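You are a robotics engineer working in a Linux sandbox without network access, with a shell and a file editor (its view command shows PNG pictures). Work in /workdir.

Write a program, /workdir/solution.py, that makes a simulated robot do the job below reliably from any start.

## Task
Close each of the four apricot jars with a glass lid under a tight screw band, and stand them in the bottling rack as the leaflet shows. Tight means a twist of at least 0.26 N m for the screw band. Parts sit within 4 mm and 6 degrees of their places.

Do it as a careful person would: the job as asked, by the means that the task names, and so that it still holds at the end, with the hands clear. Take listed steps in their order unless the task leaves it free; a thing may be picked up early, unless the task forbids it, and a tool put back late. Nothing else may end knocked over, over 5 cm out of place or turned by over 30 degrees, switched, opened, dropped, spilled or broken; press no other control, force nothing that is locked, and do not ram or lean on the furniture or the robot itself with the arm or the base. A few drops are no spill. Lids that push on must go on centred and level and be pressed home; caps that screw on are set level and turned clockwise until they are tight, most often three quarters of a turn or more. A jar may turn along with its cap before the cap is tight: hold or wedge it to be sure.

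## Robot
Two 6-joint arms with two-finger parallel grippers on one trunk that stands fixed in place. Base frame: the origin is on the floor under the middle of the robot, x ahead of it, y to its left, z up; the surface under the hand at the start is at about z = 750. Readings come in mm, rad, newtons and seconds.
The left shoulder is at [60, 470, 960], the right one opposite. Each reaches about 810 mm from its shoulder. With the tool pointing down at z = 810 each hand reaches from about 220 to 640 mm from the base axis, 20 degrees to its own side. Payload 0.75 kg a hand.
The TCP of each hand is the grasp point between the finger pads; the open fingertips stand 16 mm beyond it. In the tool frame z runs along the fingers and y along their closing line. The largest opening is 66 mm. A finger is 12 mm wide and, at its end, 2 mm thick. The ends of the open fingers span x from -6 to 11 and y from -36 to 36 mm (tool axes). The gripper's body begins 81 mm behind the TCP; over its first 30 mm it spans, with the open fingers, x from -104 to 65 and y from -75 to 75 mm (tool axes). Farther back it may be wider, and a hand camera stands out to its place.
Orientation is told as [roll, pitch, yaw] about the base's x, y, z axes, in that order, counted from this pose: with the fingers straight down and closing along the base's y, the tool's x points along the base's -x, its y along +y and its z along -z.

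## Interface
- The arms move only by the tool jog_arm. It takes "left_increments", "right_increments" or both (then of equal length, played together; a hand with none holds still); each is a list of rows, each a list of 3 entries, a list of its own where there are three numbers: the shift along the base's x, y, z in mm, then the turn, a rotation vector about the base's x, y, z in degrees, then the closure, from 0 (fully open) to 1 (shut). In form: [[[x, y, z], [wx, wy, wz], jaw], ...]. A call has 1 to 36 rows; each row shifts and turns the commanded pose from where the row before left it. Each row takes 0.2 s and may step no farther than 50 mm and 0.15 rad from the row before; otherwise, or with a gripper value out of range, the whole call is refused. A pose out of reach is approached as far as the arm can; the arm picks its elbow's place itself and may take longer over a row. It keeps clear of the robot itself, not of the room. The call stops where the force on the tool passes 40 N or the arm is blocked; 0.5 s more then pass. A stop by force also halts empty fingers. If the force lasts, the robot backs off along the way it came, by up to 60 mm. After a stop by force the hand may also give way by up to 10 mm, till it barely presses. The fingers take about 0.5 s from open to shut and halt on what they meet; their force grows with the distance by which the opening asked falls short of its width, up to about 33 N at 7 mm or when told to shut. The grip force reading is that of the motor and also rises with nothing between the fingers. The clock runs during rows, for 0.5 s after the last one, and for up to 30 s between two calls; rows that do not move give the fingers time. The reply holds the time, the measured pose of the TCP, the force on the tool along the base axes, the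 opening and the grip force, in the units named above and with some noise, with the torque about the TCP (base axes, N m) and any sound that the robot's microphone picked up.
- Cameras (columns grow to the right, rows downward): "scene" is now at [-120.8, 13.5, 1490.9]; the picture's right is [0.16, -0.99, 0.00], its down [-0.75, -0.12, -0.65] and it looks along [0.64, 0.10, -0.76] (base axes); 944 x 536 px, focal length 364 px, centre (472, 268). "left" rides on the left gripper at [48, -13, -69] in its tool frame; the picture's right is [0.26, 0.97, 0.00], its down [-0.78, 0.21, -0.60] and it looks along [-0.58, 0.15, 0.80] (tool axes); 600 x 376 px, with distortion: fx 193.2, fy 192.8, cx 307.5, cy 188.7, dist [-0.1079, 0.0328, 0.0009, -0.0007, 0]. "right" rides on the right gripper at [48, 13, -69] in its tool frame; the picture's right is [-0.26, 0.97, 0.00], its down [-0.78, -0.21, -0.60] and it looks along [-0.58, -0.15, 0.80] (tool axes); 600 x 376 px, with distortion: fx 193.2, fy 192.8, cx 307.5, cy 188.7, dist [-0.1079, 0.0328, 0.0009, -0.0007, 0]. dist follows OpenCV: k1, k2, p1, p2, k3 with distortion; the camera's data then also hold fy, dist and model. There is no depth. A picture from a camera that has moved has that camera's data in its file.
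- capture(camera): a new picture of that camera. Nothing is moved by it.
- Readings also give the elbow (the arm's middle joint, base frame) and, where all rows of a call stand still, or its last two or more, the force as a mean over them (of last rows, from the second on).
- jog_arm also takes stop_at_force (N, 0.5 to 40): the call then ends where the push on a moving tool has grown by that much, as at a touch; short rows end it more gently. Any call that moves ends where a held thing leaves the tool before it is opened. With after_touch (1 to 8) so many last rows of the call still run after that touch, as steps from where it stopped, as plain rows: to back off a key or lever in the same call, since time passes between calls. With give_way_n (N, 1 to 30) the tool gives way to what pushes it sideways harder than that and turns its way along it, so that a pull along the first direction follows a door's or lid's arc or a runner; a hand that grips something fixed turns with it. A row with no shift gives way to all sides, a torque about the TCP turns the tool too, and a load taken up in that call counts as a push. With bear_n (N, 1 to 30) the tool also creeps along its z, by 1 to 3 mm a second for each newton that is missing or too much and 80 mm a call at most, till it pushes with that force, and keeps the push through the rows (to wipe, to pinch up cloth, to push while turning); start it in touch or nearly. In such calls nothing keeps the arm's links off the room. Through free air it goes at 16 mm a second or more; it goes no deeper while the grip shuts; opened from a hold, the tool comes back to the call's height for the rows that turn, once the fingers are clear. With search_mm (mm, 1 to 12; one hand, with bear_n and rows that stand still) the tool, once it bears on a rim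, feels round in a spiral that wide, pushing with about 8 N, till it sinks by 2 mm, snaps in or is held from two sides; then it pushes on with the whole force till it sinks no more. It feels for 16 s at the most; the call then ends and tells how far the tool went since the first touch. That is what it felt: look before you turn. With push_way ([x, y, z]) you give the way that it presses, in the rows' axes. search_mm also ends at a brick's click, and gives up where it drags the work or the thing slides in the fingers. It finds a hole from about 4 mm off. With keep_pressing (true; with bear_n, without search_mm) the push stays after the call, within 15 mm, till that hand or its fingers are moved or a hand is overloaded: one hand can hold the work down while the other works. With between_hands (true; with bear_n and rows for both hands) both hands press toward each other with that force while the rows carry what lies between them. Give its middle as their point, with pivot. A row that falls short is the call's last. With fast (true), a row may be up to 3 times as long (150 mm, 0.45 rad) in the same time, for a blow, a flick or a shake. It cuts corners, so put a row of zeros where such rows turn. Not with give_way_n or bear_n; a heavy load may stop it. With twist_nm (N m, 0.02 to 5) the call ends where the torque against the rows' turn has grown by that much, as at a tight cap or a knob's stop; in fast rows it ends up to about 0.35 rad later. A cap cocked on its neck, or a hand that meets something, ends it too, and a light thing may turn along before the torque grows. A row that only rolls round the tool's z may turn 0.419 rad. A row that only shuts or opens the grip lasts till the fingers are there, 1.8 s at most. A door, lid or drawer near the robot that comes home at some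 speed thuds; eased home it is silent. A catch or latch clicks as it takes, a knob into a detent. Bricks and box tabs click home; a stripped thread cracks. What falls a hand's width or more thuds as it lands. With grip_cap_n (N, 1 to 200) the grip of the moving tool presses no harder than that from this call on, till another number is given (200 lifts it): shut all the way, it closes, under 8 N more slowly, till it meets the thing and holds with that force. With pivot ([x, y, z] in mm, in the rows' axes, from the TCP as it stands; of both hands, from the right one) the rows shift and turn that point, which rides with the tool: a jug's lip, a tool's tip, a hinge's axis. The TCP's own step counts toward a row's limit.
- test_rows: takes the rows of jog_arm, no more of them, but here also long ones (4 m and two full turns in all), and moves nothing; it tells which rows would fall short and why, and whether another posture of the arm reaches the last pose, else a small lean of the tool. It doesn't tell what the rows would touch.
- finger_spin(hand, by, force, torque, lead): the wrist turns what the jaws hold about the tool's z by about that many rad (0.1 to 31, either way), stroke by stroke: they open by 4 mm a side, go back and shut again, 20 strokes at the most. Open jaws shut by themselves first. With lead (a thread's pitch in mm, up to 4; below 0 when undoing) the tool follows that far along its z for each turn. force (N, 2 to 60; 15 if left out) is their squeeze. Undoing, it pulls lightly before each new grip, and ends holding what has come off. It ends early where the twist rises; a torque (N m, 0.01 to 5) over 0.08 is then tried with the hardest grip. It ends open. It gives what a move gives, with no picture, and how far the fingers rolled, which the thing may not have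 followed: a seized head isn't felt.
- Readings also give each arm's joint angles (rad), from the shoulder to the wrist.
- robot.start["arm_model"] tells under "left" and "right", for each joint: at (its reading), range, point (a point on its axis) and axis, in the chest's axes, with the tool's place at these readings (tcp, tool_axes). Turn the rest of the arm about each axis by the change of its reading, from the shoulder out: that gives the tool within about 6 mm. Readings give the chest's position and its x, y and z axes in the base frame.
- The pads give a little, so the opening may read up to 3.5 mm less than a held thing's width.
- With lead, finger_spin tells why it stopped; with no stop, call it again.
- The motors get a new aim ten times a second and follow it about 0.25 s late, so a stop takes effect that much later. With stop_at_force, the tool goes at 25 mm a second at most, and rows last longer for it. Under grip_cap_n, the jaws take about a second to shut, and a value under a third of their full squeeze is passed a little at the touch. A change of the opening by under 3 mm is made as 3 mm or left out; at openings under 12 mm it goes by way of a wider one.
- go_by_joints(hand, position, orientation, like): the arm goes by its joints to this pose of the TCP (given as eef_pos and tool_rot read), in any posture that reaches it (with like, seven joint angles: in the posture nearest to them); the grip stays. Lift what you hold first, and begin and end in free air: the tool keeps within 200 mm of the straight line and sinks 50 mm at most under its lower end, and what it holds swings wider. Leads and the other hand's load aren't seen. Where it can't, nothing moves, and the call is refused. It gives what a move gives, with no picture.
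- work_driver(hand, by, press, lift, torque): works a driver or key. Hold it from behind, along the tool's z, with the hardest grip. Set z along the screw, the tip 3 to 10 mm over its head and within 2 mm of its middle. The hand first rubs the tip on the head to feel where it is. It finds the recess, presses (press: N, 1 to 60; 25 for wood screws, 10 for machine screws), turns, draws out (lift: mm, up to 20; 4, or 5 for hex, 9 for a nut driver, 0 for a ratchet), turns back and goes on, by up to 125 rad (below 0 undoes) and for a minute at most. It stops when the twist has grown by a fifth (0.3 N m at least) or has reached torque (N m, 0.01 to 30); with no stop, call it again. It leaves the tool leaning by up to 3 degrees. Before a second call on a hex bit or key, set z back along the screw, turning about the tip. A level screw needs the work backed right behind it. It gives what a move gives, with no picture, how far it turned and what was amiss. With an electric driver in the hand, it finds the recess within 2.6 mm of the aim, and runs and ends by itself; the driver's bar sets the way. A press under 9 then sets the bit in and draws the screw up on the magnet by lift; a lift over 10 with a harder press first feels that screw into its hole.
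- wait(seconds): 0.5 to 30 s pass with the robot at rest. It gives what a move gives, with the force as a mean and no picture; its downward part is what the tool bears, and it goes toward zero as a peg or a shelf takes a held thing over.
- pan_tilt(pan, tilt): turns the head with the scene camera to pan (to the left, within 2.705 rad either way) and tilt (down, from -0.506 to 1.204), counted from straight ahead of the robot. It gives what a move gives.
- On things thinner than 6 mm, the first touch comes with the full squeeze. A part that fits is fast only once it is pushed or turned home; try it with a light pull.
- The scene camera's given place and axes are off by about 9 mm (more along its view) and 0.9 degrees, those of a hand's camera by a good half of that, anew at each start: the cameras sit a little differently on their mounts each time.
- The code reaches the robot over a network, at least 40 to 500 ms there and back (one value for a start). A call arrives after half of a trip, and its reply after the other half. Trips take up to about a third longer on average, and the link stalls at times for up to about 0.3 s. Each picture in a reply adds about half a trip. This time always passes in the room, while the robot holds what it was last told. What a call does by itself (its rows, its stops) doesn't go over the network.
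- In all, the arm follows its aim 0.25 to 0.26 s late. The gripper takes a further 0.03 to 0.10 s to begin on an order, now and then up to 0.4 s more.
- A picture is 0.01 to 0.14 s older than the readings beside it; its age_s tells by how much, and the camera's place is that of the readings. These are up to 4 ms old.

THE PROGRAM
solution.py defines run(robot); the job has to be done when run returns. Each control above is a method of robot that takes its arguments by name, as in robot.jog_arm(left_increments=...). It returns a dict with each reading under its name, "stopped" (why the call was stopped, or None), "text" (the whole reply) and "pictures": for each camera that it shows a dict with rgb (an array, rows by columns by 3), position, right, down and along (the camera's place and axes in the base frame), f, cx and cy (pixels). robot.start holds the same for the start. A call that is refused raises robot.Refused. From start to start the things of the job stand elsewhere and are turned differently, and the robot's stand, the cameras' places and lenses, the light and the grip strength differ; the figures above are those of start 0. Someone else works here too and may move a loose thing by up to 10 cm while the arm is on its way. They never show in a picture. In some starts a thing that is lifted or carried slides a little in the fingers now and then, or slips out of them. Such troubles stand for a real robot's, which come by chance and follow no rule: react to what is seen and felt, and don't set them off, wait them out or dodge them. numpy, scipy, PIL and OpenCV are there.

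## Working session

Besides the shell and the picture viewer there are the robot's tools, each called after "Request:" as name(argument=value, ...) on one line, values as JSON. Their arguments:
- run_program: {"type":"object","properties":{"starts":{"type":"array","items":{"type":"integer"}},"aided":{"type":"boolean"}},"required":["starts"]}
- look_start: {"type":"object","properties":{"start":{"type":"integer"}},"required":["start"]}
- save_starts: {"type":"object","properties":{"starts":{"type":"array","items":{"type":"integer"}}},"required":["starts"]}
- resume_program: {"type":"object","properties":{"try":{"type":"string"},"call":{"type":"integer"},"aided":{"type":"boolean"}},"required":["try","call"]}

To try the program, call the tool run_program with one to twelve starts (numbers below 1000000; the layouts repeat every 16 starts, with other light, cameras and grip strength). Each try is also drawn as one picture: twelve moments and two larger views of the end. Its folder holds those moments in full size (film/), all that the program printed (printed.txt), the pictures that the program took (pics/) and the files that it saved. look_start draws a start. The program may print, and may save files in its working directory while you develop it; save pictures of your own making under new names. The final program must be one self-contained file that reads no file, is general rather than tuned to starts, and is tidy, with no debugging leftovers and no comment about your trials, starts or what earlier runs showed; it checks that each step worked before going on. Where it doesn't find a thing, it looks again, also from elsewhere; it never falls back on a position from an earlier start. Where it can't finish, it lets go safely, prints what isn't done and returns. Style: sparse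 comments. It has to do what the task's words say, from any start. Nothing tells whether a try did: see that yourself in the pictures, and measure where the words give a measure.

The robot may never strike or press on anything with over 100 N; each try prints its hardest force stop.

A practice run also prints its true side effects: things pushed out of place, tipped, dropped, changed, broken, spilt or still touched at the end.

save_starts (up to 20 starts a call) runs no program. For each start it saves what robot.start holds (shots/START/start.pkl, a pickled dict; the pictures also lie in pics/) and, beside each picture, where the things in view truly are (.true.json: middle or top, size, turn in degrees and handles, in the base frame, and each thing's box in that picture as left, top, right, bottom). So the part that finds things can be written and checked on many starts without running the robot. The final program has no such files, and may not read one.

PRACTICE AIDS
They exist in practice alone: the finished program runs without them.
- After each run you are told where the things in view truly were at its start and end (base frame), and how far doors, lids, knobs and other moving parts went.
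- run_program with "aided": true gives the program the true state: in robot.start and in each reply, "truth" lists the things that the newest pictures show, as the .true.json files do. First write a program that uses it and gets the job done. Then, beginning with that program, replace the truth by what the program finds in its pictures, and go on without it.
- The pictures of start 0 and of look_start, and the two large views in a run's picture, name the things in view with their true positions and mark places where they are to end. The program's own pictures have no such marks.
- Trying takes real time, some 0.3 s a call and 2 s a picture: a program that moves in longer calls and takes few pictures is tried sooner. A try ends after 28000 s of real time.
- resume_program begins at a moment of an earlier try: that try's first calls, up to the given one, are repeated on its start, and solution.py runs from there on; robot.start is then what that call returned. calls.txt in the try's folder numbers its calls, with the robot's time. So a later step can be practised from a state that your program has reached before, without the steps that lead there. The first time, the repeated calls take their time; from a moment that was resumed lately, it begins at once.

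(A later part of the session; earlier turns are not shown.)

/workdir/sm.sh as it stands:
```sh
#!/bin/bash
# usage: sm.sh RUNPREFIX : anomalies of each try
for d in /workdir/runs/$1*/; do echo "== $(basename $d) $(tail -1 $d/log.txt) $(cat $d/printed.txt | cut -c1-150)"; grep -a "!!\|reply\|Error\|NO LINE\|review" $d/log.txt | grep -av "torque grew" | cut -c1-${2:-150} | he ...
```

Request:
run_program(starts=[48,49,50,51,52,53], aided=true)

```text
start 48: the program ran to its end; ended at 1137 s after 775 calls; force stops 0; side effects: none; picture: runs/048_start48/film.png
truly, at the start (base frame, mm): apricot preserve jar middle [492.0, 302.0, 804.0], turned -167.0 degrees; glass jar lid middle [521.0, 137.0, 772.0], turned 156.0 degrees; apricot preserve jar middle [652.0, -60.0, 804.0], turned 72.0 degrees; glass jar lid middle [398.0, -313.0, 772.0], turned -3.0 degrees; apricot preserve jar middle [420.0, 106.0, 804.0], turned -159.0 degrees; glass jar lid middle [441.0, 184.0, 772.0], turned -3.0 degrees; apricot preserve jar middle [434.0, -220.0, 804.0], turned 111.0 degrees; glass jar lid middle [501.0, -313.0, 772.0], turned 86.0 degrees; screw band middle [580.0, 270.0, 771.0], turned -90.0 degrees; screw band middle [682.0, -205.0, 768.0], turned 56.0 degrees; screw band middle [381.0, 272.0, 771.0], turned -125.0 degrees; screw band middle [664.0, -331.0, 771.0], turned -120.0 degrees; bottling rack middle [505.0, -60.0, 784.0], turned -90.0 degrees; bottling board middle [520.0, -60.0, 756.0], turned -90.0 degrees
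truly, at the end (base frame, mm): apricot preserve jar middle [551.0, -16.0, 808.0], turned 145.0 degrees; glass jar lid middle [460.0, -104.0, 854.0], turned 117.0 degrees; apricot preserve jar middle [550.0, -104.0, 808.0], turned 93.0 degrees; glass jar lid middle [550.0, -16.0, 854.0], turned 29.0 degrees; apricot preserve jar middle [460.0, -14.0, 808.0], turned 179.0 degrees; glass jar lid middle [461.0, -14.0, 854.0], turned -38.0 degrees; apricot preserve jar middle [460.0, -104.0, 808.0], turned 129.0 degrees; glass jar lid middle [550.0, -104.0, 854.0], turned 101.0 degrees; screw band middle [551.0, -16.0, 848.0], turned 36.0 degrees; screw band middle [460.0, -14.0, 848.0], turned -79.0 degrees; screw band middle [550.0, -104.0, 848.0], turned -12.0 degrees; screw band middle [460.0, -104.0, 848.0], turned 84.0 degrees; khaki shorts middle [541.0, -573.0, 783.0], its own corners (two of the hem, then the upper outer ends) [[551.0, -528.0, 751.0], [422.0, -537.0, 751.0], [423.0, -641.0, 756.0], [571.0, -667.0, 752.0]], the middle of its top edge [465.0, -594.0, 751.0], 18% lying open

start 49: the program ran to its end; ended at 1326 s after 819 calls; force stops 0; side effects: none; picture: runs/048_start49/film.png
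truly, at the start (base frame, mm): apricot preserve jar middle [614.0, 146.0, 804.0], turned 20.0 degrees; glass jar lid middle [537.0, 397.0, 760.0], turned 37.0 degrees; apricot preserve jar middle [713.0, -76.0, 804.0], turned -171.0 degrees; glass jar lid middle [454.0, -340.0, 772.0], turned 10.0 degrees; apricot preserve jar middle [432.0, 151.0, 804.0], turned 62.0 degrees; glass jar lid middle [575.0, 233.0, 772.0], turned 167.0 degrees; apricot preserve jar middle [434.0, -197.0, 804.0], turned 84.0 degrees; glass jar lid middle [603.0, -190.0, 772.0], turned 120.0 degrees; screw band middle [630.0, 320.0, 771.0], turned -90.0 degrees; screw band middle [615.0, -379.0, 771.0], turned -144.0 degrees; screw band middle [525.0, 320.0, 771.0], turned -90.0 degrees; screw band middle [710.0, -334.0, 771.0], turned 21.0 degrees; bottling rack middle [555.0, -10.0, 784.0], turned -90.0 degrees; bottling board middle [570.0, -10.0, 756.0], turned -90.0 degrees
truly, at the end (base frame, mm): apricot preserve jar middle [316.0, -6.0, 792.0], turned -10.0 degrees; glass jar lid middle [316.0, -5.0, 838.0], turned -12.0 degrees; apricot preserve jar middle [250.0, 161.0, 778.0], turned -44.0 degrees; glass jar lid middle [285.0, 198.0, 777.0], turned 137.0 degrees; apricot preserve jar middle [600.0, -55.0, 808.0], turned 6.0 degrees; glass jar lid middle [601.0, -55.0, 854.0], turned 76.0 degrees; apricot preserve jar middle [601.0, 34.0, 808.0], turned 104.0 degrees; glass jar lid middle [601.0, 34.0, 854.0], turned 150.0 degrees; screw band middle [282.0, 194.0, 778.0], turned -44.0 degrees; screw band middle [600.0, -55.0, 848.0], turned -54.0 degrees; screw band middle [601.0, 34.0, 848.0], turned 70.0 degrees; screw band middle [316.0, -6.0, 838.0], turned 70.0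 degrees; bottling rack middle [555.0, -10.0, 784.0], turned -90.0 degrees; bottling board middle [570.0, -10.0, 756.0], turned -90.0 degrees; khaki shorts middle [591.0, -523.0, 783.0], its own corners (two of the hem, then the upper outer ends) [[601.0, -478.0, 751.0], [472.0, -487.0, 751.0], [473.0, -591.0, 756.0], [621.0, -617.0, 752.0]], the middle of its top edge [515.0, -544.0, 751.0], 18% lying open
Not done: 2 of the 4 jars are not closed and in the rack, because no clear way for the left arm.

start 50: the program ran to its end; ended at 1406 s after 772 calls; force stops 0; side effects: none; picture: runs/048_start50/film.png
truly, at the start (base frame, mm): apricot preserve jar middle [618.0, 385.0, 804.0], turned -75.0 degrees; glass jar lid middle [384.0, 437.0, 772.0], turned -29.0 degrees; apricot preserve jar middle [556.0, -89.0, 804.0], turned -27.0 degrees; glass jar lid middle [601.0, -178.0, 772.0], turned 38.0 degrees; apricot preserve jar middle [378.0, 325.0, 804.0], turned -151.0 degrees; glass jar lid middle [533.0, 396.0, 772.0], turned -113.0 degrees; apricot preserve jar middle [661.0, 122.0, 804.0], turned 64.0 degrees; glass jar lid middle [387.0, -11.0, 772.0], turned -76.0 degrees; screw band middle [580.0, 470.0, 771.0], turned -90.0 degrees; screw band middle [402.0, -209.0, 771.0], turned -152.0 degrees; screw band middle [424.0, 524.0, 767.0], turned -108.0 degrees; screw band middle [509.0, -194.0, 771.0], turned 0.0 degrees; bottling rack middle [505.0, 140.0, 784.0], turned -90.0 degrees; bottling board middle [520.0, 140.0, 756.0], turned -90.0 degrees; khaki shorts middle [541.0, -374.0, 783.0], its own corners (two of the hem, then the upper outer ends) [[551.0, -328.0, 751.0], [422.0, -337.0, 751.0], [423.0, -441.0,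 756.0], [571.0, -467.0, 752.0]], the middle of its top edge [465.0, -394.0, 751.0], 18% lying open
truly, at the end (base frame, mm): apricot preserve jar middle [460.0, 96.0, 808.0], turned -114.0 degrees; glass jar lid middle [459.0, 96.0, 854.0], turned -69.0 degrees; apricot preserve jar middle [461.0, 186.0, 808.0], turned 86.0 degrees; glass jar lid middle [461.0, 186.0, 854.0], turned 92.0 degrees; apricot preserve jar middle [549.0, 186.0, 808.0], turned -163.0 degrees; glass jar lid middle [549.0, 185.0, 854.0], turned -138.0 degrees; apricot preserve jar middle [551.0, 95.0, 808.0], turned 25.0 degrees; glass jar lid middle [551.0, 95.0, 854.0], turned -41.0 degrees; screw band middle [460.0, 96.0, 848.0], turned 12.0 degrees; screw band middle [549.0, 186.0, 848.0], turned 69.0 degrees; screw band middle [461.0, 186.0, 848.0], turned -35.0 degrees; screw band middle [551.0, 95.0, 848.0], turned -131.0 degrees; khaki shorts middle [541.0, -374.0, 783.0], its own corners (two of the hem, then the upper outer ends) [[551.0, -328.0, 751.0], [422.0, -337.0, 751.0], [423.0, -441.0, 756.0], [571.0, -467.0, 752.0]], the middle of its top edge [465.0, -394.0, 751.0], 18% lying open

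start 51: the program ran to its end; ended at 1230 s after 820 calls; force stops 1, the hardest at 40 N; side effects: none; picture: runs/048_start51/film.png
truly, at the start (base frame, mm): apricot preserve jar middle [636.0, 257.0, 804.0], turned 3.0 degrees; glass jar lid middle [573.0, 502.0, 760.0], turned -84.0 degrees; apricot preserve jar middle [667.0, -163.0, 804.0], turned -160.0 degrees; glass jar lid middle [463.0, -155.0, 772.0], turned -91.0 degrees; apricot preserve jar middle [475.0, 250.0, 804.0], turned -90.0 degrees; glass jar lid middle [508.0, 329.0, 772.0], turned -135.0 degrees; apricot preserve jar middle [475.0, -70.0, 804.0], turned -90.0 degrees; glass jar lid middle [595.0, -75.0, 772.0], turned -124.0 degrees; screw band middle [580.0, 420.0, 771.0], turned -90.0 degrees; screw band middle [382.0, -204.0, 771.0], turned 55.0 degrees; screw band middle [474.0, 457.0, 771.0], turned -44.0 degrees; screw band middle [501.0, -266.0, 771.0], turned -72.0 degrees; bottling rack middle [505.0, 90.0, 784.0], turned -90.0 degrees; bottling board middle [520.0, 90.0, 756.0], turned -90.0 degrees
truly, at the end (base frame, mm): apricot preserve jar middle [461.0, 45.0, 808.0], turned -24.0 degrees; glass jar lid middle [461.0, 44.0, 854.0], turned -104.0 degrees; apricot preserve jar middle [461.0, 135.0, 808.0], turned -163.0 degrees; glass jar lid middle [551.0, 134.0, 854.0], turned -40.0 degrees; apricot preserve jar middle [550.0, 45.0, 808.0], turned -103.0 degrees; glass jar lid middle [550.0, 44.0, 854.0], turned -159.0 degrees; apricot preserve jar middle [550.0, 134.0, 808.0], turned -46.0 degrees; glass jar lid middle [461.0, 135.0, 854.0], turned -88.0 degrees; screw band middle [461.0, 45.0, 848.0], turned 38.0 degrees; screw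 band middle [550.0, 45.0, 848.0], turned -94.0 degrees; screw band middle [550.0, 134.0, 848.0], turned 31.0 degrees; screw band middle [461.0, 135.0, 848.0], turned -96.0 degrees; khaki shorts middle [541.0, -424.0, 783.0], its own corners (two of the hem, then the upper outer ends) [[551.0, -378.0, 751.0], [422.0, -387.0, 751.0], [423.0, -491.0, 756.0], [571.0, -517.0, 752.0]], the middle of its top edge [465.0, -444.0, 751.0], 18% lying open

start 52: the program ran to its end; ended at 535 s after 387 calls; force stops 0; side effects: none; picture: runs/048_start52/film.png
truly, at the start (base frame, mm): apricot preserve jar middle [490.0, 508.0, 792.0], turned 167.0 degrees; glass jar lid middle [615.0, 505.0, 760.0], turned -30.0 degrees; apricot preserve jar middle [702.0, -156.0, 804.0], turned -93.0 degrees; glass jar lid middle [618.0, -113.0, 772.0], turned 17.0 degrees; apricot preserve jar middle [465.0, 261.0, 804.0], turned 89.0 degrees; glass jar lid middle [452.0, 369.0, 772.0], turned -164.0 degrees; apricot preserve jar middle [560.0, -334.0, 789.0], turned 1.0 degrees; glass jar lid middle [684.0, -251.0, 772.0], turned 105.0 degrees; screw band middle [630.0, 420.0, 771.0], turned -90.0 degrees; screw band middle [434.0, -148.0, 771.0], turned -144.0 degrees; screw band middle [607.0, 266.0, 771.0], turned -139.0 degrees; screw band middle [486.0, -266.0, 771.0], turned -146.0 degrees; bottling rack middle [555.0, 90.0, 784.0], turned -90.0 degrees; khaki shorts middle [590.0, -425.0, 782.0], its own corners (two of the hem, then the upper outer ends) [[602.0, -378.0, 751.0], [471.0, -388.0, 751.0], [472.0, -492.0, 755.0], [621.0, -517.0, 752.0]], the middle of its top edge [515.0, -445.0, 751.0], 18% lying open; bottling board middle [570.0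, 90.0, 756.0], turned -90.0 degrees
truly, at the end (base frame, mm): apricot preserve jar middle [318.0, 2.0, 792.0], turned 102.0 degrees; glass jar lid middle [615.0, 510.0, 760.0], turned -40.0 degrees; apricot preserve jar middle [702.0, -156.0, 804.0], turned -93.0 degrees; glass jar lid middle [618.0, -113.0, 772.0], turned 17.0 degrees; apricot preserve jar middle [601.0, 46.0, 808.0], turned 60.0 degrees; glass jar lid middle [601.0, 46.0, 854.0], turned 160.0 degrees; apricot preserve jar middle [560.0, -334.0, 789.0], turned 1.0 degrees; glass jar lid middle [684.0, -251.0, 772.0], turned 105.0 degrees; screw band middle [630.0, 420.0, 771.0], turned -90.0 degrees; screw band middle [601.0, 46.0, 848.0], turned 51.0 degrees; screw band middle [607.0, 266.0, 771.0], turned -139.0 degrees; screw band middle [486.0, -266.0, 771.0], turned -146.0 degrees; khaki shorts middle [590.0, -425.0, 782.0], its own corners (two of the hem, then the upper outer ends) [[602.0, -378.0, 751.0], [471.0, -388.0, 751.0], [472.0, -492.0, 755.0], [621.0, -517.0, 752.0]], the middle of its top edge [515.0, -445.0, 751.0], 18% lying open
Not done: 3 of the 4 jars are not closed and in the rack, because the jar is not where it was.

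start 53: the program ran to its end; ended at 1458 s after 863 calls; force stops 0; side effects: none; picture: runs/048_start53/film.png
truly, at the start (base frame, mm): apricot preserve jar middle [667.0, 238.0, 804.0], turned -131.0 degrees; glass jar lid middle [641.0, 415.0, 760.0], turned 58.0 degrees; apricot preserve jar middle [444.0, -198.0, 804.0], turned 115.0 degrees; glass jar lid middle [684.0, -262.0, 772.0], turned -16.0 degrees; apricot preserve jar middle [533.0, 239.0, 804.0], turned 32.0 degrees; glass jar lid middle [442.0, 212.0, 772.0], turned 72.0 degrees; apricot preserve jar middle [546.0, -244.0, 804.0], turned 66.0 degrees; glass jar lid middle [705.0, -127.0, 772.0], turned 150.0 degrees; screw band middle [630.0, 320.0, 771.0], turned -90.0 degrees; screw band middle [605.0, -347.0, 771.0], turned 17.0 degrees; screw band middle [470.0, 337.0, 771.0], turned 89.0 degrees; screw band middle [519.0, -374.0, 771.0], turned 178.0 degrees; bottling rack middle [555.0, -10.0, 784.0], turned -90.0 degrees; bottling board middle [570.0, -10.0, 756.0], turned -90.0 degrees; khaki shorts middle [591.0, -524.0, 783.0], its own corners (two of the hem, then the upper outer ends) [[601.0, -478.0, 751.0], [472.0, -487.0, 751.0], [473.0, -591.0, 756.0], [621.0, -617.0, 752.0]], the middle of its top edge [515.0, -544.0, 751.0], 18% lying open
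truly, at the end (base frame, mm): apricot preserve jar middle [600.0, -54.0, 808.0], turned 145.0 degrees; glass jar lid middle [511.0, -54.0, 854.0], turned -10.0 degrees; apricot preserve jar middle [511.0, -54.0, 808.0], turned 129.0 degrees; glass jar lid middle [511.0, 34.0, 854.0], turned 50.0 degrees; apricot preserve jar middle [601.0, 34.0, 808.0], turned 9.0 degrees; glass jar lid middle [600.0, -54.0, 854.0], turned 0.0 degrees; apricot preserve jar middle [511.0, 35.0, 808.0], turned 131.0 degrees; glass jar lid middle [601.0, 35.0, 854.0], turned 90.0 degrees; screw band middle [601.0, 34.0, 848.0], turned 78.0 degrees; screw band middle [511.0, -54.0, 848.0], turned -135.0 degrees; screw band middle [600.0, -54.0, 848.0], turned 171.0 degrees; screw band middle [511.0, 35.0, 848.0], turned 5.0 degrees; khaki shorts middle [591.0, -524.0, 783.0], its own corners (two of the hem, then the upper outer ends) [[601.0, -478.0, 751.0], [472.0, -487.0, 751.0], [473.0, -591.0, 756.0], [621.0, -617.0, 752.0]], the middle of its top edge [515.0, -544.0, 751.0], 18% lying open
```

```bash
cd /workdir; ./sm.sh 048; ls -l --time-style=full-iso runs/048*/log.txt | cut -c30-
```

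```text
== 048_start48 1137 #772 end 
== 048_start49 1325 #817 end Not done: 2 of the 4 jars are not closed and in the rack, because no clear way for the left arm.
 268 #180   NO LINE left [316.5   7.2 842.9] [317.5   5.3 846.3] [ 61.3  42.8  66.6   0.1  70.7 171.5]
 268 #180 !! TROUBLE in screw the arm was stopped
 269 #181   NO LINE left [316.5   7.5 842.9] [316.5   7.5 890.9] [ 61.3  42.8  66.6  -0.   70.8 171.7]
 275 #185   NO LINE left [316.5   6.9 844.5] [316.3   6.6 916.5] [ 61.3  42.7  66.4  -0.   71.  171.6]
 275 #185   NO LINE left [316.5   6.9 844.5] [316.4   6.7 894.5] [ 61.3  42.7  66.4  -0.   71.  171.6]
 279 #187 !! TROUBLE in travel no clear way for the left arm
 279 #187   NO LINE left [316.6   6.4 845.1] [311.7  15.1 885.1] [ 61.3  42.8  66.2  -0.   71.1 171.6]
 279 #187   NO LINE left [316.6   6.4 845.1] [297.2  41.4 885.1] [ 61.3  42.8  66.2  -0.   71.1 171.6]
 279 #187 !! TROUBLE in travel no clear way for the left arm
 279 #187   NO LINE left [316.6   6.4 845.1] [311.7  15.1 885.1] [ 61.3  42.8  66.2  -0.   71.1 171.6]
 279 #187   NO LINE left [316.6   6.4 845.1] [297.2  41.4 885.1] [ 61.3  42.8  66.2  -0.   71.1 171.6]
 279 #187 !! TROUBLE in travel no clear way for the left arm
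 279 #187   NO LINE left [316.6   6.4 845.1] [311.7  15.1 885.1] [ 61.3  42.8  66.2  -0.   71.1 171.6]
 279 #187   NO LINE left [316.6   6.4 845.1] [297.2  41.4 885.1] [ 61.3  42.8  66.2  -0.   71.1 171.6]
== 048_start50 1405 #772 end 
 858 #477 !! TROUBLE in inspect the screw band is not where it was
 867 #483 review
 872 #486 !! TROUBLE in inspect the jar with a loose band is not where it was
 872 #488 reviewed jar with a lid [320.1  -0.6 792. ] T0 s1.45 jar err [-0.9 -0.7  0. ] T0 y-125
== 048_start51 1230 #820 end 
 905 #603    reply go_by_joints stopped (right hand): the force on the tool passed its limit at 40 N (the readings are fro []
 905 #603 !! TROUBLE in travel the arm was stopped
 924 #617 review
 927 #620 !! TROUBLE in inspect the jar with a loose band is not where it was
 927 #621 !! TROUBLE in inspect the jar with a lid is not where it was
 927 #622 reviewed open jar [ 261.8 -223.1  792. ] T0 s0.99 jar err [0.5 2.  0. ] T0 y-172
== 048_start52  534 #387 end Not done: 3 of the 4 jars are not closed and in the rack, because the jar is not where it was.
 386 #282    reply jog_arm stopped in row 5 (left hand): the held thing left the tool; the commanded pose is now the  []
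 386 #282 !! TROUBLE in lift the arm was stopped
 387 #284 !! TROUBLE in measure_hold the glass lid slipped out
 393 #289 review
 398 #292 reviewed jar with a loose band [302.9   8.7 781.2] T114 s1.02 jar err [-18.2   9.9 -10.8] T0 y102
 409 #299 !! TROUBLE in hold_jar the jar is not where it was
 425 #311 review
 429 #314 reviewed jar with a loose band [299.7   5.5 778.6] T113 s0.90 jar err [-21.3   6.6 -13.4] T0 y102
 438 #320 !! TROUBLE in inspect the jar with a loose band is not where it was
 446 #326 review
 450 #329 reviewed jar with a loose band [299.8   5.4 778.7] T113 s0.91 jar err [-21.2   6.6 -13.3] T0 y102
 463 #337 !! TROUBLE in hold_jar the jar is not where it was
 479 #349 review
 483 #352 reviewed jar with a loose band [301.1   9.4 778.5] T112 s0.96 jar err [-20.   10.5 -13.5] T0 y102
== 048_start53 1457 #863 end 
 191 #123    reply jog_arm None ["right hand out of reach, approached as far as the arm can: row 1 (row 1: the arm would meet the robot's body; short 
 191 #123 !! TROUBLE in lower the arm was stopped
 195 #126   NO LINE right [310.9 -12.6 898.6] [310.9 -12.6 778. ] [  72.    39.2  120.  -147.    81.3  171.3]
 197 #127    reply jog_arm None ['heard: thud']
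 205 #132 review
 211 #135 reviewed jar with a loose band [332.9  20.2 777.4] T118 s0.86 jar err [ 11.3  20.6 -14.6] T0 y-1
 225 #143 !! TROUBLE in hold_jar the jar is not where it was
 244 #155 review
 249 #158 reviewed jar with a loose band [327.2  22.2 782.2] T120 s0.90 jar err [ 5.5 22.7 -9.8] T0 y-1
 254 #161 !! shift
 296 #186 review
 301 #189 !! TROUBLE in inspect the jar with a loose band is not where it was
 301 #190 !! TROUBLE in inspect the jar with a lid is not where it was
 301 #191 reviewed open jar [670.1 240.4 804. ] T0 s0.97 jar err [ 1.  -1.3  0. ] T0 y-131
3 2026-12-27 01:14:15.022695672 +0000 runs/048_start48/log.txt
6 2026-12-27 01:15:52.138699768 +0000 runs/048_start49/log.txt
9 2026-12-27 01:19:59.132097278 +0000 runs/048_start50/log.txt
3 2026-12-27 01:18:02.346705260 +0000 runs/048_start51/log.txt
7 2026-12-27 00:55:20.443779838 +0000 runs/048_start52/log.txt
2 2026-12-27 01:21:29.154713983 +0000 runs/048_start53/log.txt
```

```bash
cd /workdir; ls; ls src runs | tail -30; wc -l src/*.py; cat build.sh sm.sh res.sh
```

```text
base.py
build.sh
ed.py
fv.py
geo.py
kin.py
last.sh
lay.py
lib.py
mf.py
mont.py
mv.py
old
ortho.py
p5.py
p6.py
p7.py
p8.py
p9.py
pics
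pnp.py
res.sh
rs.py
runs
shots
sm.sh
solution.py
src
start0
sv.py
t.py
tab.py
tcal.py
tf.py
tfar.py
tfin.py
tfin2.py
tfin3.py
tj.py
tk.py
tp.py
tplan.py
tq.py
ts.py
tsv.py
tt.py
v.py
036_start52
037_start52
038_start52
039_start52
040_start52
041_start52
042_start48
042_start49
042_start50
042_start51
043_start48
044_start48
045_start48
046_start48
047_start48
048_start48
048_start49
048_start50
048_start51
048_start52
048_start53

src:
arm.py
calib.py
dev.py
job.py
parts.py
plan.py
vision.py
  262 src/arm.py
  118 src/calib.py
   99 src/dev.py
  557 src/job.py
  278 src/parts.py
  238 src/plan.py
  194 src/vision.py
 1746 total
#!/bin/bash
# usage: build.sh [final | dev [extra files]]
cd /workdir
cat src/arm.py src/vision.py src/calib.py src/parts.py src/plan.py src/job.py > solution.py
if [ "$1" != final ]; then shift; cat src/dev.py "$@" >> solution.py; fi
python3 -c "import ast;ast.parse(open('solution.py').read())"
#!/bin/bash
# usage: sm.sh RUNPREFIX : anomalies of each try
for d in /workdir/runs/$1*/; do echo "== $(basename $d) $(tail -1 $d/log.txt) $(cat $d/printed.txt | cut -c1-150)"; grep -a "!!\|reply\|Error\|NO LINE\|review" $d/log.txt | grep -av "torque grew" | cut -c1-${2:-150} | head -${3:-14}; done
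#!/bin/bash
# usage: res.sh RUN LINE [extra]  -> builds a dev solution that resumes from that checkpoint; prints the call number
cd /workdir
echo "STATE = $(sed -n ${2}p runs/$1/states.txt)" > /tmp/state.py
./build.sh dev /tmp/state.py $3
python3 -c "exec(open('/tmp/state.py').read()); print('call',STATE['n'])"
```

```bash
cd /workdir; cat src/arm.py
```

```text
import contextlib
import copy
import itertools
import time

import cv2
import numpy as np
from scipy.spatial import cKDTree
from scipy.spatial.transform import Rotation

UP = np.array([0.0, 0.0, 1.0])
TOOL_DOWN = np.diag([-1.0, 1.0, -1.0])
JOINTS = [0, 1, 3, 4, 5, 6]
FINGER_OUTLINE = np.array([(9, 4, 18), (9, -1, 18), (-8, -1, 18), (-8, 4, 18), (20, 20, -25), (-22, -1, -35)], float)


def turn(vector):
    return cv2.Rodrigues(np.asarray(vector, float))[0]


def turn_of(matrix):
    return Rotation.from_matrix(matrix).as_rotvec()


def unit(v):
    return v / (np.linalg.norm(v, axis=-1, keepdims=True) + 1e-12)


def cross(a, b):
    return a[..., [1, 2, 0]] * b[..., [2, 0, 1]] - a[..., [2, 0, 1]] * b[..., [1, 2, 0]]


class Chain:
    """Kinematics of one arm."""

    def __init__(self, model, chest):
        self.at = np.array(model["at"])[JOINTS]
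        self.low, self.high = np.array(model["range"])[JOINTS].T
        self.points = np.array(model["point"])[JOINTS] + chest
        self.axes = unit(np.array(model["axis"])[JOINTS])
        self.tcp = np.array(model["tcp"]) + chest
        self.tool = Rotation.from_matrix(np.array(model["tool_axes"]).T).as_matrix()
        self.shoulder = self.points[1]

    def frames(self, q):
        R, t = np.eye(3), np.zeros(3)
        points, axes = np.empty((6, 3)), np.empty((6, 3))
        for i, point in enumerate(self.points):
            points[i], axes[i] = R @ point + t, R @ self.axes[i]
            R = R @ turn(self.axes[i] * (q[i] - self.at[i]))
            t = points[i] - R @ point
        return R @ self.tcp + t, R @ self.tool, points, axes

    def pose(self, q):
        return self.frames(q)[:2]

    def solve(self, p, R, q):
        for _ in range(40):
            p1, R1, points, axes = self.frames(q)
            miss = np.r_[p - p1, 200 * turn_of(R @ R1.T)]
            if np.abs(miss).max() < 0.02:
                break
            J = np.vstack([cross(axes, p1 - points).T, 200 * axes.T])
            step = np.linalg.solve(J.T @ J + 4 * np.eye(6), J.T @ miss)
            q = np.clip(q + step * min(1, 0.3 / np.abs(step).max()), self.low + 0.01, self.high - 0.01)
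        return q, np.abs(miss).max() < 0.5

    def weight(self, q, load=0.0):
        """Rough gravity torque on each joint, N m, with a load in kg."""
        p, R, points, axes = self.frames(q)
        moment = np.zeros((6, 3))
        for last, mass, middle in ((1, 0.8, (points[1] + points[2]) / 2), (2, 1.0, (points[2] + points[4]) / 2),
                                   (4, 0.9, (points[4] + p) / 2 - 20 * R[:, 2]), (4, load, p)):
            moment[:last + 1] += mass * cross(middle - points[:last + 1], -UP)
        return 0.00981 * (moment * axes).sum(1)


class Arm:
    """One arm, steered by the true pose of its tool against the friction of its joints."""

    def __init__(self, robot, side):
        self.robot, self.side = robot, side
        self.sign = 1 if side == "left" else -1
        self.chain = Chain(robot.start["arm_model"][side], np.array(robot.start["chest position"]))
        self.trim = np.zeros(12)
        self.white = np.array([5, 0.04, 0.12])
        self.partner = self.held = None
        self.jaw, self.lag = 0.0, np.zeros(3)
        self.read(robot.start)
        self.aim = self.q + self.lead(self.q, 0)
        view = View(robot.start["pictures"][side])
        self.mount = (view.p - self.p) @ self.R, self.R.T @ view.R

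    def read(self, reply):
        self.reply = reply
        p = np.array(reply[self.side + "_eef_pos"], float)
        R = Rotation.from_euler("xyz", reply[self.side + "_tool_rot"]).as_matrix() @ TOOL_DOWN
        self.q = self.chain.solve(p, R, np.array(reply[self.side + "_joint angles"])[JOINTS])[0]
        self.width = reply[self.side + "_grip_width"]
        self.p, self.R = self.pose(self.q)

    def pose(self, q):
        return self.chain.pose(q + self.trim[:6] / LEVER)

    def camera(self, q):
        """The true pose of the hand's camera at these joint readings, and its twist for each trim."""
        p, R, points, axes = self.chain.frames(q + self.trim[:6] / LEVER)
        place, axes_in_tool = twisted(*self.mount, self.trim[6:])
        eye = p + R @ place
        joints = np.vstack([cross(axes, eye - points).T / LEVER, axes.T])
        return eye, R @ axes_in_tool, np.hstack([joints, np.kron(np.eye(2), R)])

    def view_of(self, picture):
        view = View(picture)
        R = view.R @ self.mount[1].T
        view.arm, view.q = self, self.chain.solve(view.p - R @ self.mount[0], R, self.q)[0]
        view.balance(self.white)
        self.locate(view)
        return view

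    def locate(self, view):
        """Gives a view its camera's true pose and masks the fingers in it."""
        view.p, view.R, _ = self.camera(view.q)
        view.clear[:] = 1
        p, R = self.pose(view.q)
        for side in (-1, 1):
            corners = view.pixels((FINGER_OUTLINE + [0, self.width / 2, 0]) * [1, side, 1] @ R.T + p)
            rays = corners[[0, 2]] + 900 * unit(corners[4:] - corners[[0, 2]])
            cv2.fillConvexPoly(view.clear, cv2.convexHull(np.int32(np.vstack([corners[:4], rays]))), 0)

    def look(self):
        time.sleep(0.25)
        view = self.view_of(self.robot.capture(camera=self.side)["pictures"][self.side])
        self.q = view.q
        self.p, self.R = self.pose(self.q)
        return view

    def solve(self, p, R, seed):
        offset = self.trim[:6] / LEVER
        q, found = self.chain.solve(p, R, seed + offset)
        return q - offset, found and q[2] > 0.25

    def posture(self, p, R):
        """Joint readings for a pose with the forearm rolled as little as may be, or None."""
        away, ahead = p - self.chain.shoulder, R[:, 2] - R[:, 0]
        heading = np.arctan2(away[1], away[0])
        spin = (np.arctan2(ahead[1], ahead[0]) - heading + np.pi) % (2 * np.pi) - np.pi
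        for bend in (1.0, -0.7):
            q, found = self.solve(p, R, np.array([-self.sign * heading, 0.5, 1.2, 0, bend, self.sign * 0.92 * spin]))
            if found and abs(q[3]) < 1.75:
                return q
        return None

    def lead(self, q, way):
        """How far the aim has to lead each joint, against gravity and friction, to move it one way (+1, -1 or 0)."""
        weight = self.chain.weight(q, self.held.kind.mass if self.held else 0)
        friction = np.array([1.8, 10.5 + 1.15 * abs(weight[1]), 6.2, 1, 2.2, 1.2])
        return (way * friction - weight * [0, 3.0, 1.7, 0, 5.5, 0]) / 1000

    def facing(self, p, tilt=0.0, spin=0.0):
        """Tool axes at p: fingers leaning away from the shoulder by tilt, turned about the vertical by spin."""
        away = np.asarray(p)[:2] - self.chain.shoulder[:2]
        heading = np.arctan2(away[1], away[0]) + np.radians(spin)
        return turn(UP * heading) @ turn([0, -np.radians(tilt), 0]) @ TOOL_DOWN

    def order(self, control, **arguments):
        """Runs one of the robot's controls. Gives whether it ran to its end."""
        reply = control(**arguments)
        for arm in (self, self.partner):
            arm.read(reply)
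        if reply["stopped"]:
            self.aim = self.q
        elif "out of reach" in reply["text"]:
            self.aim = self.q + self.lead(self.q, 0)
        else:
            return True
        return False

    def jog(self, rows, rest=0, **options):
        rows = rows + [[[0, 0, 0], [0, 0, 0], self.jaw]] * rest
        return self.order(self.robot.jog_arm, **{self.side + "_increments": rows}, **options)

    def steer(self, aim):
        """Takes a new aim for the joints. Gives the rows that lead there."""
        (p0, R0), (p1, R1), self.aim = self.chain.pose(self.aim), self.chain.pose(aim), aim
        shift, spin = p1 - p0, turn_of(R1 @ R0.T)
        n = int(max(np.linalg.norm(shift) / 49, np.linalg.norm(spin) / 0.147)) + 1
        return [[(shift / n).tolist(), np.degrees(spin / n).tolist(), self.jaw]] * n

    def follow(self, path, rest=0, **options):
        """Plays joint waypoints, taking up each joint's dead band where it turns round."""
        q = self.q
        while path:
            rows = []
            while path and len(rows) < 27:
                goal = path.pop(0)
                moving = np.abs(goal - q) > 0.0005
                rows += self.steer(np.where(moving, goal + self.lead(goal, np.sign(goal - q)), self.aim))
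                q = np.where(moving, goal, q)
            if not self.jog(rows, 0 if path else rest, **options):
                return False
        return True

    def swing(self, goal, splits=2):
        """Goes straight through joint space."""
        if not self.follow([self.q + 0.02 * (goal - self.q)]):
            return False
        before, self.aim, self.lag = self.aim, goal + self.lead(goal, np.sign(goal - self.q)), np.zeros(3)
        p, R = self.chain.pose(self.aim)
        angles = Rotation.from_matrix(R @ TOOL_DOWN).as_euler("xyz")
        try:
            return self.order(self.robot.go_by_joints, hand=self.side, position=p.tolist(), orientation=angles.tolist(),
                              like=np.insert(goal, 2, 0).tolist())
        except self.robot.Refused:
            self.aim = before
            return splits > 0 and self.swing((self.q + goal) / 2, splits - 1) and self.swing(goal, splits - 1)

    def roll(self, angle, rest=0, **options):
        """Turns the last joint alone, as near to an angle as its range allows."""
        others = self.aim[:5]
        goal = np.r_[self.q[:5], np.clip(angle, self.chain.low[5] + 0.06, self.chain.high[5] - 0.06)]
        count = int(abs(goal[5] - self.q[5]) / 0.14) + 1
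        free = self.follow(list(np.linspace(self.q, goal, count + 1)[1:]), rest, **options)
        if "torque" in (self.reply["stopped"] or ""):
            self.aim = np.r_[others, self.q[5]]
        return free

    def line(self, p, R, step=30.0):
        """Joint waypoints of a straight move that slows toward its end."""
        shift, spin = p - self.p, turn_of(R @ self.R.T)
        n = int(max(np.linalg.norm(shift) / step, np.linalg.norm(spin) / 0.12)) + 1
        parts = list(np.arange(1, n) / n) + ([1 - 0.35 / n, 1 - 0.08 / n] if n > 1 else []) + [1]
        q, path = self.q, []
        for s in parts:
            q, found = self.solve(self.p + s * shift, turn(s * spin) @ self.R, q)
            if not found:
                return None
            path.append(q)
        return path

    def move(self, p, R=None, step=30.0, rest=0, **options):
        path = self.line(np.asarray(p, float), self.R if R is None else R, step)
        return bool(path) and self.follow(path, rest, **options)

    def point(self, tip):
        return self.p + self.R @ tip

    def close_in(self, target, R, way, stages, tip=(0, 0, 0)):
        """Brings a point of the tool toward a target in stages, each of which makes up for the last one's miss."""
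        for back in stages:
            if not self.move(target + back * way + self.lag - R @ tip, R, 14, rest=2):
                return False
            miss = target + back * way - self.point(tip)
            self.lag = np.clip(self.lag + 0.8 * miss, -5, 5)
        return True

    def grip(self, opening):
        """Works the fingers, with each joint aimed at the middle of its dead band so that it doesn't creep."""
        rows = self.steer(self.q + self.lead(self.q, 0))
        self.jaw = float(np.clip(1 - opening / 66, 0, 1))
        self.jog(rows, rest=2)
        return self.width
```

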